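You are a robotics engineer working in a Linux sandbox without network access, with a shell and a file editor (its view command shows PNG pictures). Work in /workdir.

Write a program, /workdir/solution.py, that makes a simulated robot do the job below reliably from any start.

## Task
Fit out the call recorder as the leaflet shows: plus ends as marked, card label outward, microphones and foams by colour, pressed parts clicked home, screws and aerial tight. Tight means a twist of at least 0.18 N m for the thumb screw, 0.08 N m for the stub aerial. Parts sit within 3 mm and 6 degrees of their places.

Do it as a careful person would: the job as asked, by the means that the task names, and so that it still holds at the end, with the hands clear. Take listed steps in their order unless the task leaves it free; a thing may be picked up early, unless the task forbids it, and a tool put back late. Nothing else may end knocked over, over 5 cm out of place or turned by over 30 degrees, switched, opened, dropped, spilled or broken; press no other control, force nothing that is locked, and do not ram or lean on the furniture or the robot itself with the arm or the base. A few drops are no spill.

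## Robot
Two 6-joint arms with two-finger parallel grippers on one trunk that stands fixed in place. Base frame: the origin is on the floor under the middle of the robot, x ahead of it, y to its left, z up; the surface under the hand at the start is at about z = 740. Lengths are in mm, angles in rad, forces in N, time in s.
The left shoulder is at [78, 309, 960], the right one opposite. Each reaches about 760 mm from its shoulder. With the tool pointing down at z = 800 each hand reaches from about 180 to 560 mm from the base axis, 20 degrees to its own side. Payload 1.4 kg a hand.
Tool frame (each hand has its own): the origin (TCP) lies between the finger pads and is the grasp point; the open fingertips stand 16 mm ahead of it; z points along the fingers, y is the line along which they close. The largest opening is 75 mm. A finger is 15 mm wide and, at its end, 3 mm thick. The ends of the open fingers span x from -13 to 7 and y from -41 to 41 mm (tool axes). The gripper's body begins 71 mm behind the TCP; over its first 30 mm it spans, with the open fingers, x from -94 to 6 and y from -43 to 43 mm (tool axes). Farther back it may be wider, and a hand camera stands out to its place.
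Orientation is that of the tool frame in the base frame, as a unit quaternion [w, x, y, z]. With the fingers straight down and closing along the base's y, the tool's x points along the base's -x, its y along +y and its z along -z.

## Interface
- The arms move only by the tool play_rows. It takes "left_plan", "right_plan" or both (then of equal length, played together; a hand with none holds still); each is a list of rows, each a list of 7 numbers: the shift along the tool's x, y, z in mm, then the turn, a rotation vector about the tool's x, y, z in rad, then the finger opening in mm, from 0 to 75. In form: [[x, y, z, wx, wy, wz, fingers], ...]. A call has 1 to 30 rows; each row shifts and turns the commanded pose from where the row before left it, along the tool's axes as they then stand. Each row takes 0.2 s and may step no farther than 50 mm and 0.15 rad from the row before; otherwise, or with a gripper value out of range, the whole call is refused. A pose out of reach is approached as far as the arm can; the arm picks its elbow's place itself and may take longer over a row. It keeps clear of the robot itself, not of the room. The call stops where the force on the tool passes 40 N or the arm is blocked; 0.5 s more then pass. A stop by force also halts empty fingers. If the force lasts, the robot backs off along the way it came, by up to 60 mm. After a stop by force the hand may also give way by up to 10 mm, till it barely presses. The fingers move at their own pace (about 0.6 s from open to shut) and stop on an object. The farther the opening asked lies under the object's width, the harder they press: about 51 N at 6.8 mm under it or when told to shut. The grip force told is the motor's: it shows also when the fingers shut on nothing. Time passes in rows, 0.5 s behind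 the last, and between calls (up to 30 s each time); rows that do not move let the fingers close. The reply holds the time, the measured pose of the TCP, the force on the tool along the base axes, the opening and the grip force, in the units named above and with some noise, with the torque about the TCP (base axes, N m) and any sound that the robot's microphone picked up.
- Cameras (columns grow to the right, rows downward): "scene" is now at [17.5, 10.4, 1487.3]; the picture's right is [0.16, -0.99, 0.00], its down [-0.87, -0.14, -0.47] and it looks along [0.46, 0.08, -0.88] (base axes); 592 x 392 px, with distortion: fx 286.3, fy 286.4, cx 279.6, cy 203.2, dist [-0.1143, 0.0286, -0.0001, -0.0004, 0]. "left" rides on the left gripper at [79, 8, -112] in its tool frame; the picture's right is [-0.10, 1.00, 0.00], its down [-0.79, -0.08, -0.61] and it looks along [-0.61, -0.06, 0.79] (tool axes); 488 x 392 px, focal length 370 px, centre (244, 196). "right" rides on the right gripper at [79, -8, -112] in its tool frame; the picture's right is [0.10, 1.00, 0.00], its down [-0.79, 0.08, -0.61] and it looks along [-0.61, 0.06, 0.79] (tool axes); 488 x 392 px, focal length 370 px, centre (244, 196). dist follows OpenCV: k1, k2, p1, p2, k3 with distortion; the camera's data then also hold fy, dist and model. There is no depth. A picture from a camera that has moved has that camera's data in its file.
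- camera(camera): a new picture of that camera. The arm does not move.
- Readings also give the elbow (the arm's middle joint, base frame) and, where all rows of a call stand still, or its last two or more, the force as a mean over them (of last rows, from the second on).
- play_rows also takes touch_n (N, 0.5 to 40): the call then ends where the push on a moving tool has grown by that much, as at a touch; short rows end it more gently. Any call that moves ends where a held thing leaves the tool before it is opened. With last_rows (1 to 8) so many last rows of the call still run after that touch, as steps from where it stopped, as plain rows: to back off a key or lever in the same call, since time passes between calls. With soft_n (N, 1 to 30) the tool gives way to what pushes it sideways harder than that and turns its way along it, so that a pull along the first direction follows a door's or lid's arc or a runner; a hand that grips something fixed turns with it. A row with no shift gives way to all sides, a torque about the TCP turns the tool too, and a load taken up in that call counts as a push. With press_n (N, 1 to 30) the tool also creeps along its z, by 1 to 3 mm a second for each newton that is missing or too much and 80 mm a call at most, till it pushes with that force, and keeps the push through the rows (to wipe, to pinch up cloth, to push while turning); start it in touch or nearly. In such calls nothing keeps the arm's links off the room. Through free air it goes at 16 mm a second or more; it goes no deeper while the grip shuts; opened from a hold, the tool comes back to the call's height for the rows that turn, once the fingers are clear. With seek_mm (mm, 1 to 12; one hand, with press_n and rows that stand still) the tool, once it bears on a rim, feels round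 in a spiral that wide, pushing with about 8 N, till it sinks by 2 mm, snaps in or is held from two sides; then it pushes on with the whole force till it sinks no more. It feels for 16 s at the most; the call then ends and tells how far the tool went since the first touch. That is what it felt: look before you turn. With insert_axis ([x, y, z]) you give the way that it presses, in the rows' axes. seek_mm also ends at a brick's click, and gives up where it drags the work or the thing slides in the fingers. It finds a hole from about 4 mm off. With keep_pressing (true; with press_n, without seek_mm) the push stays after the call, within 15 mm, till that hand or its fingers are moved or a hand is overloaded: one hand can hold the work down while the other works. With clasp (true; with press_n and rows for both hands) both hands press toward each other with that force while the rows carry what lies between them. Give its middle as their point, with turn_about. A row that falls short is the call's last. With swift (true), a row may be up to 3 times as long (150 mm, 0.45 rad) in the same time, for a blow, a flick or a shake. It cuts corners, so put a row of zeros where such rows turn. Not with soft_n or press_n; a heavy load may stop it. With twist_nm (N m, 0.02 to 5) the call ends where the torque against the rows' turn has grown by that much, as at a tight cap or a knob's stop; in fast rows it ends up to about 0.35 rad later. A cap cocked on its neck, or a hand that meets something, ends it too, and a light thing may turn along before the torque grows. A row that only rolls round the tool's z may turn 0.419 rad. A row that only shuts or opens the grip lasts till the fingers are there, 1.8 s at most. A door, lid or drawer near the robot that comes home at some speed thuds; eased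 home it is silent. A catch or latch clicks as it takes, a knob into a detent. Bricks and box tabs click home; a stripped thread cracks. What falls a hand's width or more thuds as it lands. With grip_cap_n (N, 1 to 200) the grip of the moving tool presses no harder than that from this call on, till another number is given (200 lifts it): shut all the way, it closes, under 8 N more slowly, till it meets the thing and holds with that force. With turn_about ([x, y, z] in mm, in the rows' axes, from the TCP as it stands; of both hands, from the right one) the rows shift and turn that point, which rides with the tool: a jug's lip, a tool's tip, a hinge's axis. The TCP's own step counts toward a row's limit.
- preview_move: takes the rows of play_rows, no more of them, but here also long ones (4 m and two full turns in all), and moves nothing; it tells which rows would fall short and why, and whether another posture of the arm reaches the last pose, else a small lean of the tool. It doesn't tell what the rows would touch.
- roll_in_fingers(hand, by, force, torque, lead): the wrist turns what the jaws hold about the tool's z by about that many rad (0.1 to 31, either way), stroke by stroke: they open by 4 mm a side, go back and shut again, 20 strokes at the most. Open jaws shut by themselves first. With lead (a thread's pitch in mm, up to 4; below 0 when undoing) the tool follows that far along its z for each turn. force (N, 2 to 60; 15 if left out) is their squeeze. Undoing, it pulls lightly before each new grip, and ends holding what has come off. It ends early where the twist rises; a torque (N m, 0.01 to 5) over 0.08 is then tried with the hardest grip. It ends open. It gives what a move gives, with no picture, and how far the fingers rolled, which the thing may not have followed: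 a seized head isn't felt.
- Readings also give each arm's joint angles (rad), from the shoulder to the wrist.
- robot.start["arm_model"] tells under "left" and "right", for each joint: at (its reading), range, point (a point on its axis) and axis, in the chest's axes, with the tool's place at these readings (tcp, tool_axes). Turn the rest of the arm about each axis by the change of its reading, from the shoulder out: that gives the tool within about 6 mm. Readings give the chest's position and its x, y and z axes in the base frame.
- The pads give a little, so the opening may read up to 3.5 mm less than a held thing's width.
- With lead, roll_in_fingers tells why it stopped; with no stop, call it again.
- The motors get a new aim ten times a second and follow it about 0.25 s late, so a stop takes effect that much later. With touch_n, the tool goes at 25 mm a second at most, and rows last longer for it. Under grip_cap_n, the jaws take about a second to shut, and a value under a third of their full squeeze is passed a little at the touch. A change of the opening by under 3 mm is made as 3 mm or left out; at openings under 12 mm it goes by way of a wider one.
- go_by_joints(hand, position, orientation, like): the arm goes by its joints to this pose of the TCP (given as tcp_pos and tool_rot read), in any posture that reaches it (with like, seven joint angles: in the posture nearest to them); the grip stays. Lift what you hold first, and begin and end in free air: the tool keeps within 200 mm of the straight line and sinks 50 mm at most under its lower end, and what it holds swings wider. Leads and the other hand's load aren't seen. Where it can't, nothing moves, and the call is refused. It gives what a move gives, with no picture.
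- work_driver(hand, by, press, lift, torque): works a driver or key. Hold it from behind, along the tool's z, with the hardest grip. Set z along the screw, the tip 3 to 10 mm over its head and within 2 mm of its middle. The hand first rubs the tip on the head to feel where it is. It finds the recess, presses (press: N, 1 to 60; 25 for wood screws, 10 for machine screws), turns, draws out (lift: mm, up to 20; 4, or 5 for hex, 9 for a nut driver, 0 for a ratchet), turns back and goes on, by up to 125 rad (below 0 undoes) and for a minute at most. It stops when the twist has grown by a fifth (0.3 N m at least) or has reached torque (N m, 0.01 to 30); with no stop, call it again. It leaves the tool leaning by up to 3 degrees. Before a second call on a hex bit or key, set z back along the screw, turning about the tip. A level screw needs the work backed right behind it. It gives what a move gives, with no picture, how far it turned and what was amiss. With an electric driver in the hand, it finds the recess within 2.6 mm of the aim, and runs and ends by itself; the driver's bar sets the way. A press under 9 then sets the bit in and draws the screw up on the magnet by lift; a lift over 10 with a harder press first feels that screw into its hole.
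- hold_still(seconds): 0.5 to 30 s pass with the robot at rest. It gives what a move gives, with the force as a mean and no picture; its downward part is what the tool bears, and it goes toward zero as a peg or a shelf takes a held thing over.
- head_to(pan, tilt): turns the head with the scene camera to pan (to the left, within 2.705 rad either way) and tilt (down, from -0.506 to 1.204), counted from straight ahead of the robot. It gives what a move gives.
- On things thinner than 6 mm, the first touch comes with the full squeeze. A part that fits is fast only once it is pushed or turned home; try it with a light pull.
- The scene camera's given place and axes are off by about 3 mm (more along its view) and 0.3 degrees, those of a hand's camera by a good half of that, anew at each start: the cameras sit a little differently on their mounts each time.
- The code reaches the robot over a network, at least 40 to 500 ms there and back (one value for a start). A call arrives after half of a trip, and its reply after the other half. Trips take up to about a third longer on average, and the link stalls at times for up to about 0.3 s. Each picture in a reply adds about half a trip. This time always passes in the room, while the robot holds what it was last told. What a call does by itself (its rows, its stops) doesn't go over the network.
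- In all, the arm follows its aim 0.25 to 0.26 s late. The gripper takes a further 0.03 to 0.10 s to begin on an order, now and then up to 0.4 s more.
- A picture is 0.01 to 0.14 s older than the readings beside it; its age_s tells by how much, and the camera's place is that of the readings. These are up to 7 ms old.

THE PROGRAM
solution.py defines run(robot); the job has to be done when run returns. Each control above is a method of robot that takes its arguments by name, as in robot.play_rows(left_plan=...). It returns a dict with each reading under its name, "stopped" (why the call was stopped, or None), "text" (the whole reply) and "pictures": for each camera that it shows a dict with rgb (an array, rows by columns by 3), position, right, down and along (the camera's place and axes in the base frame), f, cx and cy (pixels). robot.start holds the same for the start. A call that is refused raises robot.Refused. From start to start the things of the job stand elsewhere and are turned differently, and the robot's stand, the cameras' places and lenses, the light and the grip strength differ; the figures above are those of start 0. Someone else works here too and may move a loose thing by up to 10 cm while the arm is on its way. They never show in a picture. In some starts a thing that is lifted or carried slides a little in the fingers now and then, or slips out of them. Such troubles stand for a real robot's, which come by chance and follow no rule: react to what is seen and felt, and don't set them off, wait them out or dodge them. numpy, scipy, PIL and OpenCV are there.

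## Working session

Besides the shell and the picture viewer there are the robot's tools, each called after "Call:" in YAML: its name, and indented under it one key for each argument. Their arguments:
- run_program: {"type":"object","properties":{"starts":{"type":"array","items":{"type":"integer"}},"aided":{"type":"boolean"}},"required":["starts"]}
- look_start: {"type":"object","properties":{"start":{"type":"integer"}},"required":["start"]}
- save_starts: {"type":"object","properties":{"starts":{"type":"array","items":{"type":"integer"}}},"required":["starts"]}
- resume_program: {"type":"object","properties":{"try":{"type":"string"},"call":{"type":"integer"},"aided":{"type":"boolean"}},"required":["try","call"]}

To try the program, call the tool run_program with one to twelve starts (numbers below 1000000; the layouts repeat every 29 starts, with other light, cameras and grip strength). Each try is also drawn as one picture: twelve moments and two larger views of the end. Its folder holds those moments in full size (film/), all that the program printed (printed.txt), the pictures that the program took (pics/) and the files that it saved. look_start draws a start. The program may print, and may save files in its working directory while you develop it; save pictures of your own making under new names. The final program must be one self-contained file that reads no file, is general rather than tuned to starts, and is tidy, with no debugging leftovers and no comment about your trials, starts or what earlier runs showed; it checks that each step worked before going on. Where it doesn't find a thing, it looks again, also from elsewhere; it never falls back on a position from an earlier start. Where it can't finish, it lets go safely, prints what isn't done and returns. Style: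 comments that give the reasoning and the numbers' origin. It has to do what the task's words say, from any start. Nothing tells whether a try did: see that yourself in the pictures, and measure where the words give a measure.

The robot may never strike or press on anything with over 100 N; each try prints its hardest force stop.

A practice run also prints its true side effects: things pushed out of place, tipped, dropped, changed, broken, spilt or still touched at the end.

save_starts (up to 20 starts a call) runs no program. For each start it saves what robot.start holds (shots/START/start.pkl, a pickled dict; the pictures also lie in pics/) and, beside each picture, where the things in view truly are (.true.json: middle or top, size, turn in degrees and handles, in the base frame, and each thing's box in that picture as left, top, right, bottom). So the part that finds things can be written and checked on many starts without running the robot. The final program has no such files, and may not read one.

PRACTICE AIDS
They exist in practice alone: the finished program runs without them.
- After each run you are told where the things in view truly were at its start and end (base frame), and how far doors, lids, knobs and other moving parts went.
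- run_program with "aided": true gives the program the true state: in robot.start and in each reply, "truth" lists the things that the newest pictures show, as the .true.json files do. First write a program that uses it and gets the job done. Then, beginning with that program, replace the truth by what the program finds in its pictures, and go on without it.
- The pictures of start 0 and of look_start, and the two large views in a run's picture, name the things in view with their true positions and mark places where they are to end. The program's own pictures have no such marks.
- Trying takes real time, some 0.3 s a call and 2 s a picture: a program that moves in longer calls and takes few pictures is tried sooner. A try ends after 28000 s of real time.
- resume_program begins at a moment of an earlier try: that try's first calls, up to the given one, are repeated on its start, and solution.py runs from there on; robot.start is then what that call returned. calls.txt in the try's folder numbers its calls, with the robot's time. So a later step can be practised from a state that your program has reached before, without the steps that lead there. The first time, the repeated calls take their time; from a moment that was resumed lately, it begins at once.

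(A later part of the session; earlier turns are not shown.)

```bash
                return
            looks[body] = looks.get(body, 0) + 1
            if body.known and looks[body] % 4 == 0:
                world.lose(body)
            elif body.known or (looks[body] == 1 and norm(body.centre) > 100):
                self.inspect(np.r_[body.centre[:2], np.clip(body.centre[2], TABLE, TABLE + 50)])
            elif surveys < 2:
                surveys += 1
                self.survey()
            else:
                left = np.flatnonzero(body.unseen)
                k = left[np.linalg.norm(world.spots[left] - body.centre, axis=1).argmin()]
                body.unseen[k] = False
                self.inspect(world.spots[k])

    def look(self, arm, *bodies, slid=4.0):
        """Takes a picture, and measures the large things and `bodies` in it. A body that
        should show well and doesn't is in doubt. Returns which of them were found."""
        world = self.world
        view = world.look(arm)
        shares, found = world.shares(view), {}
        for body in world.known([world.leaflet]):
            if body in bodies:
                found[body] = world.sight(view, body, slid if shares[body] > 0.1 and not body.fitted else 0)
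                body.sure &= bool(found[body] or body.fitted or body.parent is arm or shares[body] < 0.3)
            elif body.kind.big and shares[body] > 0.05:
                world.sight(view, body, enough=0.45)
        log("look", arm.name, [(b.name, round(found.get(b, -1), 2), round(shares.get(b, -1), 2)) for b in bodies], view)
        return [bool(found.get(b)) for b in bodies]

    # ------------------------------------------------------------ taking
    def follow_up(self, body, stance):
        """The stance like this one, now that the body's pose is known better."""
        swivels = (0, -0.25, 0.25, -0.5, 0.5) if stance.swivel else (0,)
        stances = self.planner.stances(stance.arm, body, body.pose, stance.grip, self.planner.obstacles([body]), swivels=swivels)
        if not stances:
            raise Trouble("there is no room for the hand")
        return min(stances, key=lambda s: s.cost + 4 * norm(gap(s.tool, stance.tool)[3:]))

    def approach(self, body, stance):
        """Brings the open fingers round a body, looking twice on the way."""
        arm, tip = stance.arm, np.array([0, 0, 12.0])
        self.park(self.world.other(arm))
        arm.grip = 75
        self.travel(arm, arm.solve(stance.raised(HOVER)))
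        self.look(arm, body)
        if not body.sure:
            raise Trouble(f"the {body.name} is not where it was")
        stance = self.follow_up(body, stance)
        arm.grip = stance.opening
        if norm(gap(arm.pose, stance.raised(HOVER)) * (1, 1, 1, 60, 60, 60)) > 12:
            self.travel(arm, arm.solve(stance.raised(HOVER)), rest=1)
        self.glide(arm, stance.raised(24))
        self.look(arm, body)
        body.sure = True
        stance = self.follow_up(body, stance)
        for height, step, tries in ((13, 5, 3), (0, 4, 2)):
            self.glide(arm, stance.raised(height), step)
            arm.trim(tip, lambda: np.r_[(apply(stance.raised(height), tip) - apply(arm.pose, tip))[:2], 0], (1.3, 1), tries)
        high = (arm.pose - stance.tool)[2, 3]
        if high > 1.5:
            arm.dip(tip, high - 0.5)
        log("at grip", gap(stance.tool, arm.pose))
        return stance

    def gripping(self, arm, body, grip):
        if body.kind in FOAMS.values():
            return arm.reply[arm.name + "_grip_force"] > 1.5
        return grip.width - 5 < arm.width < grip.width + 3 and arm.width > 0.4 and arm.reply[arm.name + "_grip_force"] > 5

    def take(self, body, stance):
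        stance = self.approach(body, stance)
        arm = stance.arm
        # A foam is only dented a little, so that its bore stays open.
        arm.set_grip(stance.grip.width - 7 if body.kind in FOAMS.values() else 0, grip_cap_n=200)
        log("shut", arm.width, arm.reply[arm.name + "_grip_force"])
        if not self.gripping(arm, body, stance.grip):
            body.sure = False
            raise Trouble(f"the fingers shut to {arm.width:.1f} mm on the {body.name}")
        local = inv(arm.pose) @ body.pose
        if not body.kind.big:
            # The pads have turned and centred it between them.
            due = inv(stance.grip.pose)
            axis = due[:3, 2] if abs(due[1, 2]) > 0.9 else local[:3, 2] * (1, 0, 1)
            pivot = apply(stance.grip.pose, (-1, 0, 9)) * Z
            local = frame(due[:3, 0], axis, apply(local, pivot) * (1, 0, 1)) @ shift(-pivot)
        body.put(arm.pose @ local, self.world.freedom(body, True) * (1.5, 10, 1, 3, 1.5, 1.5), arm)
        self.grips[arm] = stance.grip
        return stance

    def lift(self, stance):
        arm = stance.arm
        body = self.world.held(arm)
        arm.load, arm.load_at = body.kind.weight, apply(body.local, body.kind.middle)
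        self.glide(arm, stance.raised(HOVER), 6, 1)
        log("lifted", gap(stance.raised(HOVER), arm.pose))

    def placing(self, arm, goals):
        """The best stance to put the held body at one of the goals, as it now lies in the hand."""
        body = self.world.held(arm)
        grip, obstacles = Grip(inv(body.local), self.grips[arm].width), self.planner.obstacles([body])
        stances = [s for goal in goals for s in self.planner.stances(arm, body, goal, grip, obstacles, placing=True)]
        return min(stances, key=lambda s: s.cost, default=None)

    def let_go(self, arm, opening, parent=None):
        """Opens, draws back and looks how the body has come to rest."""
        body = self.world.held(arm)
        if arm.load:
            arm.load = 0.0
            self.go(arm, [arm.q])
        pose = body.pose
        arm.set_grip(opening)
        body.put(pose, np.zeros(6), parent)
        self.world.belief.loosen(body.slot, self.world.freedom(body) * 2 + (0, 0, 1.5, 0.01, 0.01, 0))
        self.draw_back(arm, body)

    def draw_back(self, arm, body):
        stance = Stance(arm, None, arm.pose, 0, 0)
        for height in (HOVER, 25):
            path = arm.line(stance.raised(height), 7)
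            if path:
                break
        self.go(arm, path, 0)
        arm.grip = 75
        self.go(arm, path[-1:], 3)
        body.sure = self.look(arm, *[b for b in (body.parent, body) if b])[-1]

    def set_down(self, arm, goal):
        """Puts the held body on the table."""
        body, stance = self.world.held(arm), self.placing(arm, [goal])
        if stance is None:
            raise Trouble(f"the {body.name} can't be put there")
        there = stance.tool @ body.local
        self.travel(arm, arm.solve(stance.raised(HOVER)))
        self.look(arm, body)
        stance.tool = there @ inv(body.local)
        self.glide(arm, stance.raised(10), 8, 1)
        self.glide(arm, stance.raised(-1), 3)
        log("down", gap(stance.tool, arm.pose), arm.reply[arm.name + "_force"])
        high = (arm.pose - stance.tool)[2, 3]
        if high > 1.5:
            arm.dip(body.local[:3, 3], high)
        self.let_go(arm, stance.opening)
E
cat > dev/p8_job.py <<'E'
from p7_hands import *

# --------------------------------------------------------------------- job


class Place:
    """Where a part goes on its host. It first meets the host `entry` mm over that
    place, and comes to rest at most `loose` mm over it till it is pressed or turned."""

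    def __init__(self, name, parts, host, local, entry, loose, push=0.0, clicks=False, torque=0.0):
        self.name, self.parts, self.host, self.local = name, parts, host, local
        self.entry, self.loose, self.push, self.clicks, self.torque = entry, loose, push, clicks, torque
        self.kind, self.part = parts[0].kind, None      # part: the one that is fitted here
        self.lead = self.kind.middle if self.kind is CELL else np.zeros(3)      # the point that is aimed
        self.misses = 0

    @property
    def pose(self):
        return self.host.pose @ self.local

    def goals(self):
        """Both ends of the drier are alike."""
        flips = (0, np.pi) if self.kind is DRIER else (0,)
        return [self.pose @ about(self.kind.middle, np.r_[0, 0, 0, a, 0, 0]) for a in flips]

    def miss(self, part):
        """How far a part is from here sideways and upward, and by what angle."""
        way = part.centre - apply(self.pose, self.kind.middle)
        turned = [norm(gap(goal @ turn(2 * np.pi * k / self.kind.turns * Z), part.pose)[3:]) for goal in self.goals()
                  for k in range(self.kind.turns)] or [np.arccos(min(goal[:3, 2] @ part.pose[:3, 2], 1)) for goal in self.goals()]
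        return norm(way[:2]), way[2], min(turned)

    def holds(self, part):
        """Whether a part rests in the mouth of this place."""
        aside, high, angle = self.miss(part)
        if self.kind.big:
            return aside < 2.5 and high < self.loose + 2 and angle < 0.04
        return aside < 3 + 20 * angle and -4 < high < self.loose + 3 and angle < 0.25


class Job(Hands):
    """Fits out the recorder."""

    def __init__(self, robot):
        super().__init__(robot)
        w = self.world
        # In the leaflet's order. 25 N is the most that a push fit takes.
        self.places = [Place("cell", w.cells, w.case, shift(*xy, 22) @ turn(HALF * Y) @ shift(-CELL.middle), 16, 8, 30, True)
                       for xy in CRADLES]
        self.places += [Place("card", [w.card], w.case, shift(*SLOT, FLOOR), 14, 2, 30, True),
                        Place("drier", [w.drier], w.case, shift(*RING, FLOOR), 9, 1, 8),
                        Place("lid", [w.lid], w.case, shift(0, BOSSES[0][1], RIM - 6), 7, 3, 30)]
        self.places += [Place("thumb screw", w.screws, w.lid, shift(x, 0, 0), 23, 6, torque=0.18) for x, _ in BOSSES]
        self.places += [Place("aerial", [w.aerial], w.case, shift(*STUD, DECK), 9, 3.5, torque=0.08)]
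        self.places += [Place(c + " microphone", [w.microphones[c]], w.case, shift(*xy, DECK - 12), 12, 5, 30, True)
                        for c, xy in SOCKETS.items()]
        self.places += [Place(c + " foam", [w.foams[c]], w.case, shift(*xy, 60), 33, 20, 10) for c, xy in SOCKETS.items()]

    # ---------------------------------------------------------- planning
    def puts(self, part, goals, keys):
        """Of the (arm, grip) in `keys`, those that can put a part at a goal, with their costs."""
        obstacles, out = self.planner.obstacles([part]), {}
        for arm, grip in keys:
            costs = [s.cost for goal in goals for s in self.planner.stances(arm, part, goal, grip, obstacles, placing=True)]
            if costs:
                out[arm, grip] = min(costs)
        return out

    def direct(self, part, place, takes):
        """(cost, stance) of the best way to take a part and fit it in one go, or None."""
        puts = self.puts(part, place.goals(), [key for key in takes if key[1].fits])
        return min(((takes[key].cost + cost, takes[key]) for key, cost in puts.items()), key=lambda t: t[0], default=None)

    def stops(self, part, avoid=()):
        """Poses on the table where a part may be laid down for a while, best first."""
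        world, kind = self.world, part.kind
        obstacles = self.planner.obstacles([part], extra=avoid)
        tilt, height = kind.rests[0]
        spots = np.mgrid[260:560:30, -420:421:30, 0:1].reshape(3, -1).T + (0, 0, TABLE + height)
        reach = min(kind.size, 60)
        room = obstacles.distances(np.c_[spots, np.full(len(spots), reach)], far=60, table=False)
        room = np.minimum(room, world.inside(spots) - reach - 15)
        far = np.max([np.linalg.norm((spots - arm.foot[:3, 3])[:, :2], axis=1) for arm in world.arms], 0)
        cost = np.maximum(far - 480, 0) / 60 + 30 / np.maximum(room, 1)
        for k in np.argsort(cost):
            if room[k] > 12:
                for yaw in np.arange(0, 2 * np.pi / max(kind.turns, 1), np.pi / 4) if tilt or kind.turns else [0]:
                    pose = shift(spots[k]) @ turn(yaw * Z) @ turn(tilt * Y) @ shift(-kind.middle)
                    balls = moved(pose, kind.balls)
                    if not kind.big or min(obstacles.clearance(balls, table=False), world.inside(balls).min()) > 15:
                        yield cost[k], pose

    def relay(self, part, takes, place=None, avoid=()):
        """Lays a part down elsewhere, if can be where it can then be taken straight to its place."""
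        planner, obstacles = self.planner, self.planner.obstacles([part])
        ends = self.puts(part, place.goals(), [(a, g) for a in self.world.arms for g in GRIPS[part.kind] if g.fits]) if place else {}
        starts, options = sorted(takes, key=lambda key: takes[key].cost), []
        for k, (cost, pose) in enumerate(self.stops(part, avoid)):
            if k > 400 or sum(o[0] < 100 for o in options) > 12:
                break
            onward = min((s.cost + ends[a, g] for a, g in sorted(ends, key=ends.get)[:14]
                          for s in planner.stances(a, part, pose, g, obstacles)[:1]), default=100 * bool(place))
            if onward < 100 or len(options) < 3:
                for key in starts[:14]:
                    for put in self.puts(part, [pose], [key]).values():
                        options.append((cost + takes[key].cost + put + onward, takes[key], pose))
                        break
                    else:
                        continue
                    break
        if not options:
            raise Trouble(f"there is nowhere to put the {part.name}")
        _, stance, pose = min(options, key=lambda o: o[0])
        log("relay", part.name, stance.arm.name, round(_, 1), pose[:3, 3], pose[:3, 2])
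        self.lift(self.take(part, stance))
        self.set_down(stance.arm, pose)

    def put_aside(self, arm):
        """Lays down whatever a hand holds."""
        body = self.world.held(arm)
        for _, pose in self.stops(body):
            if self.placing(arm, [pose]):
                return self.set_down(arm, pose)
        raise Trouble(f"there is nowhere to put the {body.name}")

    # ------------------------------------------------------------ the case
    def awkwardness(self, pose):
        """What speaks against working on the case at this pose: each place has to be
        in reach of an upright hand, best of the one on whose side its part lies."""
        world, cost = self.world, 0.0
        feet = np.array([arm.foot[:2, 3] for arm in world.arms])
        for place in self.places:
            if place.part is None:
                local = place.local if place.host is world.case else self.places[6].local @ place.local
                far = np.linalg.norm(apply(pose @ local, place.lead)[:2] - feet, axis=1)
                near = np.linalg.norm(np.mean([p.centre[:2] for p in place.parts], 0) - feet, axis=1).argmin()
                limit = 470 if place.torque else 490
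                cost += max(far.min() - limit, 0) / 3 + np.clip(far[near] - limit, 0, 60) / 150
        return cost

    def place_case(self):
        """One step toward having the case within reach. Returns whether it is there."""
        world, planner, case = self.world, self.planner, self.world.case
        small = [b for b in world.known() if not b.kind.big and not b.rides(case) and b.parent is None]
        large = planner.obstacles([case] + small + [b for b in world.known() if b.rides(case)])
        corners = np.array([(x, y, 0) for x in (-115, 115) for y in (-81, 81)])
        rim = np.array([(*(a + (b - a) * t)[:2], 8, 3) for a, b in zip(corners[[0, 1, 3, 2]], corners[[1, 3, 2, 0]])
                        for t in np.arange(0, 1, 0.1)])

        def outlook(pose):
            own = Obstacles([slab((-115, 115), (-81, 81), (0, 60))])
            blocking = [b for b in small if own.clearance(moved(inv(pose) @ b.pose, b.kind.balls), table=False) < 22]
            return self.awkwardness(pose), large.clearance(moved(pose, rim), far=70, table=False), blocking

        options = []
        for x, y, yaw in np.mgrid[310:480:20, -200:201:25, 0:6.28:np.pi / 12].reshape(3, -1).T:
            pose = shift(x, y, TABLE) @ turn(yaw * Z)
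            if world.inside(apply(pose, corners)).min() > 8 and self.awkwardness(pose) < 5:
                cost, room, blocking = outlook(pose)
                if room > 14:
                    options.append((cost + 20 / room + 1.2 * len(blocking) + 1, len(options), pose, blocking))
        staying = self.awkwardness(case.pose)
        log("case: staying", staying, "best", [round(o[0], 1) for o in sorted(options)[:3]])
        if not options or staying < min(options)[0] + 0.5:
            return True
        takes, best = planner.takes(case), None
        for cost, _, pose, blocking in sorted(options)[:150]:
            if best and cost > best[0] - 1.5:
                break
            obstacles = planner.obstacles([case] + blocking)
            for (arm, grip), take in sorted(takes.items(), key=lambda t: t[1].cost)[:12]:
                for put in planner.stances(arm, case, pose, grip, obstacles, placing=True)[:1]:
                    total = cost + 0.4 * (take.cost + put.cost)
                    if best is None or total < best[0]:
                        best = total, take, pose, blocking
        if best is None:
            raise Trouble("the case can't be moved")
        _, take, pose, blocking = best
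        log("case to", pose[:2, 3], yaw_of(pose), take.arm.name, take.grip.width, take.tool[:3, 2], [b.name for b in blocking])
        if blocking:
            self.relay(blocking[0], planner.takes(blocking[0]), avoid=[(pose @ shift(0, 0, 25), np.array([125, 91, 25]), False)])
        else:
            self.lift(self.take(case, take))
            self.set_down(take.arm, pose)
        return False

    # ------------------------------------------------------------- fitting
    def seat(self, arm, place):
        """Lowers the held part into the mouth of its place. Returns the stance."""
        world, part, stance = self.world, self.world.held(arm), self.placing(arm, place.goals())
        if stance is None:
            place.misses += 3
            raise Trouble(f"the {part.name} lies badly in the hand")
        spin = inv(place.pose) @ stance.tool @ part.local
        hosts = [world.case] + [place.host] * (place.host is not world.case)

        def tool(height):
            return shift(0, 0, height) @ place.pose @ spin @ inv(part.local)

        def way():
            return apply(place.pose @ spin, lead) - apply(part.pose, lead)

        def error():
            # The hand will sink on an arc round the shoulder, which is to pass through the mouth.
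            e = way() - arm.arc(apply(part.local, lead))[0] * max(-way()[2] - place.entry + 1, 0)
            axis = 2 if part.kind is CELL else 0
            yaw = np.cross(part.pose[:3, axis], (place.pose @ spin)[:3, axis])[2] * (part.kind.turns > 0 or part.kind is CELL)
            log("  err", e[:2], round(yaw, 3), "h", round(-way()[2], 1))
            return np.r_[e[:2], yaw]

        lead = apply(inv(spin), place.lead)
        self.travel(arm, arm.solve(tool(place.entry + 30)))
        self.look(arm, *hosts, part)
        if not world.case.sure:
            raise Trouble("the case is not where it was")
        self.glide(arm, tool(place.entry + 13), 8, 0)
        self.glide(arm, tool(place.entry + 5), 3)
        self.look(arm, *hosts, part, slid=1.5)
        log("in hand", gap(inv(self.grips[arm].pose), part.local), errs(world, [*hosts, part]))
        tip = apply(part.local, lead)
        arm.trim(tip, error, (0.5, 0.006 if part.kind.big else 0.02))
        arm.dip(tip, -way()[2] - place.entry + 2.5)
        log("dipped", -way(), arm.reply[arm.name + "_force"])
        heights = np.arange(-way()[2] - 3, place.loose - 6, -3)
        for height in heights[::-3][::-1]:
            self.glide(arm, tool(height), 3, 1)
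            log("glided", round(height, 1), -way(), arm.reply[arm.name + "_force"])
            if -way()[2] > height + 6:
                break
        if -way()[2] > place.loose + 2.5:
            place.misses += 1
            raise Trouble(f"the {part.name} stuck {-way()[2]:.0f} mm over its place")
        return stance

    def press(self, arm, place):
        """Pushes the held part down, harder and harder till it clicks."""
        part = self.world.held(arm)
        tip, q = apply(part.local, place.lead), arm.q.copy()
        for force in np.linspace(0, place.push, 2 + int(place.push / 8))[1:]:
            arm.bear(tip, q, force + np.array([-5, -3, -1, 0, 0]))
            log("bear", force, place.miss(part), arm.reply[arm.name + "_force"], arm.reply["stopped"])
            if arm.reply["stopped"] or ("snap" in arm.heard and not part.kind.big):
                break
        arm.bear(tip, q, force * np.array([0.6, 0.3, 0, 0]))
        log("eased", place.miss(part))

    def tighten(self, part, place, stance):
        """Turns a screw or the aerial clockwise, stroke by stroke, till it is tight."""
        arm, grip, tip = stance.arm, stance.grip, np.array([-1, 0, 9.0])
        obstacles = self.planner.obstacles([part])
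        axis = shift(*place.pose[:2, 3], place.pose[2, 3] + np.clip(place.miss(part)[1], 0, place.loose))
        stances = sorted(self.planner.stances(arm, part, axis, grip, obstacles), key=lambda s: -arm.solve(s.tool)[5])
        runs = np.split(stances, [k + 1 for k, (a, b) in enumerate(zip(stances, stances[1:]))
                                  if norm(gap(a.tool, b.tool)[3:]) > 0.3])
        run = max(runs, key=len)
        if len(run) < 4:
            raise Trouble("there is no room to turn the hand")
        first = self.approach(part, run[0])
        span = (len(run) - 1) * np.pi / 12
        log("stroke", span, arm.q)
        axis = shift(*part.centre[:2], part.centre[2] - part.kind.middle[2])
        spin = frame(run[0].tool[:3, 0], run[0].tool[:3, 2], apply(axis, grip.pose[:3, 3] * Z) + run[0].tool[:3, 0])
        for stroke in range(12):
            poses = [spin @ about(tip, np.r_[0, 0, 0, 0, 0, a]) for a in np.arange(0, span, 0.115)]
            path = [q for q in (arm.solve(T, 0.02) for T in poses) if q is not None]
            if stroke:
                self.go(arm, path[::-1])
                arm.trim(tip, lambda: np.r_[(apply(spin, tip) - apply(arm.pose, tip))[:2], 0], (1.0, 1), 3)
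            arm.set_grip(0, grip_cap_n=self.squeeze)
            log("shut", arm.width, arm.reply[arm.name + "_grip_force"], gap(spin, arm.pose))
            arm.load, arm.load_at = -3.0, tip
            tight = False
            for k in range(0, len(path), 6):
                arm.follow(path[k:k + 6], 0)
                twist = arm.reply[arm.name + "_torque"][2]
                log(" turn", k, gap(poses[min(k + 5, len(poses) - 1)], arm.pose), arm.reply[arm.name + "_force"], arm.reply[arm.name + "_torque"], round(arm.aim[5] - arm.q[5], 3), arm.width)
                if abs(twist) > place.torque * 1.5 + 0.08:
                    tight = True
                    break
            arm.load = 0.0
            arm.follow([arm.q], 1)
            arm.set_grip(grip.width + 16, grip_cap_n=200)
            self.world.look(arm)
            log("truth", truth_line(part))
            if tight:
                break
        self.draw_back(arm, part)
        return tight

    squeeze = 25

    def advance(self, place):
        """One step toward having a part fitted at this place."""
        world = self.world
        arm = next((a for a in world.arms if world.held(a)), None)
        if arm and (place.misses >= 3 or world.held(arm) not in place.parts):
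            place.misses = 0
            return self.put_aside(arm)
        self.locate()
        parts = [p for p in place.parts if p.known and not p.fitted]
        if not parts:
            raise Trouble(f"no {place.name} is to be seen")
        part = world.held(arm) if arm else next((p for p in parts if place.holds(p)), None)
        if part and not arm:
            upright = [s for s in self.planner.takes(part).values() if s.tool[2, 2] < -0.96 and s.grip.fits]
            if not upright:
                raise Trouble(f"the hand can't stand over the {part.name}")
            stance = min(upright, key=lambda s: s.cost - 30 * s.tool[2, 2] ** 2 + 0.01 * norm((part.centre - s.arm.foot[:3, 3])[:2]))
            if place.torque:
                return self.check(part, place, self.tighten(part, place, stance))
            stance = self.take(part, stance)
            arm, arm.heard = stance.arm, ""
        else:
            if not arm:
                takes = {p: self.planner.takes(p) for p in parts}
                plans = [(*plan, p) for p in parts for plan in [self.direct(p, place, takes[p])] if plan]
                if not plans:
                    part = max(parts, key=lambda p: len(takes[p]))
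                    if not takes[part]:
                        raise Trouble(f"the {part.name} can't be taken")
                    return self.relay(part, takes[part], place)
                cost, stance, part = min(plans, key=lambda plan: plan[0])
                log("=====", place.name, part.name, stance.arm.name, round(cost, 1), stance.tool[:3, 2])
                self.lift(self.take(part, stance))
                arm = stance.arm
            arm.heard = ""
            stance = self.seat(arm, place)
            if place.torque or arm.pose[2, 2] > -0.95:
                return self.let_go(arm, stance.opening, place.host)
        arm.load = 0.0
        self.press(arm, place)
        clicked = "snap" in arm.heard
        if not clicked and place.miss(part)[1] > 3.5:
            place.misses += 1
            raise Trouble(f"the {part.name} won't go home")
        self.let_go(arm, stance.opening, place.host)
        self.check(part, place, clicked or not place.clicks)

    def check(self, part, place, felt):
        """Counts a part as fitted if it both felt and looks so."""
        aside, high, angle = place.miss(part)
        log("check", part.name, felt, part.sure, np.array([aside, high, angle]), truth_line(part), truth_line(self.world.case))
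        if felt and aside < 3 and abs(high) < 3 and angle < 0.12:
            turned = part.kind.big and part.pose[:3, 0] @ place.pose[:3, 0] < 0
            part.put(part.pose if part.kind.big else place.pose, np.repeat([0.3, 0.002], 3), place.host)
            part.sure = part.fitted = True
            place.part = part

    def persist(self, step, tries):
        """Repeats a step till it tells that it is done."""
        for _ in range(tries):
            try:
                if step():
                    return True
            except Trouble as trouble:
                print("Trying again:", trouble)
                self.recover()
        return False

    def work(self):
        self.survey()
        self.persist(lambda: self.locate() or self.place_case(), 10)
        for place in self.places:
            if not self.persist(lambda: self.advance(place) or place.part, 8):
                print("Not done:", place.name)
        for arm in self.world.arms:
            self.park(arm)
E
python - <<'E'
p='/workdir/dev/p6_plan.py';s=open(p).read()
s=s.replace('''    def obstacles(self, but=(), arm=None):
        """All that stands still; with `arm`, the other arm too."""
        solids = [(b.pose @ pose, half, is_round) for b in self.world.known(but) if not isinstance(b.parent, Arm)
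                  for pose, half, is_round in b.kind.solids]
        other = arm and self.world.other(arm)
        return Obstacles(solids + TRUNK, other''','''    def obstacles(self, but=(), arm=None, extra=()):
        """All that stands still; with `arm`, the other arm too."""
        solids = [(b.pose @ pose, half, is_round) for b in self.world.known(but)
                  if not any(b.rides(a) for a in self.world.arms) for pose, half, is_round in b.kind.solids]
        other = arm and self.world.other(arm)
        return Obstacles([*solids, *TRUNK, *extra], other''')
s=s.replace("def route(self, arm, goal, start=None, but=(), room=12.0):","def route(self, arm, goal, room):").replace('''        """Joint angles from `start` to `goal` through free air; None if there is no way."""
        start = arm.q if start is None else start
        obstacles, hand = self.obstacles(but, arm), self.riders(arm)''','''        """Joint angles to `goal` that keep `room` mm from everything; None if there is no way."""
        start, obstacles, hand = arm.q, self.obstacles(arm=arm), self.riders(arm)''')
s=s.replace("for spare in (7,) if placing else (16 + 30 * abs(swivel), 7 + 30 * abs(swivel)):","for spare in 30 * abs(swivel) + np.array([20, 13, 7]):")
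s=s.replace('''                        costs.append((4 / room + 8 / (opening - grip.width), opening))
''','''                        costs.append((4 / room + 8 / (opening - grip.width), opening))
                    if room > 5:
                        break
''')
s=s.replace('''        self.fits = fits        # whether the thing can be fitted in this grip, or only moved
''','''        self.fits = fits        # whether the thing can be fitted in this grip, or only moved
        # A thing that points at the hand's camera hides its own tip.
        self.cost += 6 * max(abs(unit(MOUNT["left"][:3, 3] * (1, 0, 1)) @ inv(pose)[:3, 2]) - 0.85, 0)
''')
open(p,'w').write(s)
p='/workdir/dev/p2_models.py';s=open(p).read()
s=s.replace('''SOCKETS = {"red": (-85, 60.3), "yellow": (85, 60.3)}
''','''SOCKETS = {"red": (-85, 60.3), "yellow": (85, 60.3)}
HOLDER = shift(-78, -35, 8.6)       # where the card stands on the board
''')
open(p,'w').write(s)
p='/workdir/dev/hx.py';s=open(p).read()
s=s.replace("import p7_hands\nfrom p7_hands import *","import p8_job\nfrom p8_job import *")
s=s.replace("m.log=log\n","m.log=log;m.errs=errs;m.truth_line=truth_line\n")
s+='''def truth_line(b):
    t=truth_of(b,G['R'].truth or [])
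    return t and f"{t['centre']} yaw {t['yaw']} tilt {t['tilt']}"
'''
open(p,'w').write(s)
E
cat > solution.py <<'E'
import sys; sys.path.insert(0,'/workdir/dev')
from hx import *
def run(robot):
    h=attach(robot,Job);w=h.world
    h.survey();log('survey',errs(w))
    h.persist(lambda: h.locate() or h.place_case(), 10)
    log('located',errs(w))
    for place in h.places[6:]:
        if not h.persist(lambda: h.advance(place) or place.part, 5): print("Not done:", place.name)
    for arm in w.arms: h.park(arm)
E
cat > tmp/sim.py <<'E'
"""offline smoke test: a kinematic fake robot without pictures (things are set from truth)"""
import sys; sys.path.insert(0,'/workdir/dev')
from hx import *
from tw import Fake
import p7_hands,p5_world,p8_job
TR=pickle.load(open('/workdir/tmp/truth9.pkl','rb'))
E
python -c "
import sys; sys.path.insert(0,'/workdir/dev')
import hx"
```

```text
(no output)
```

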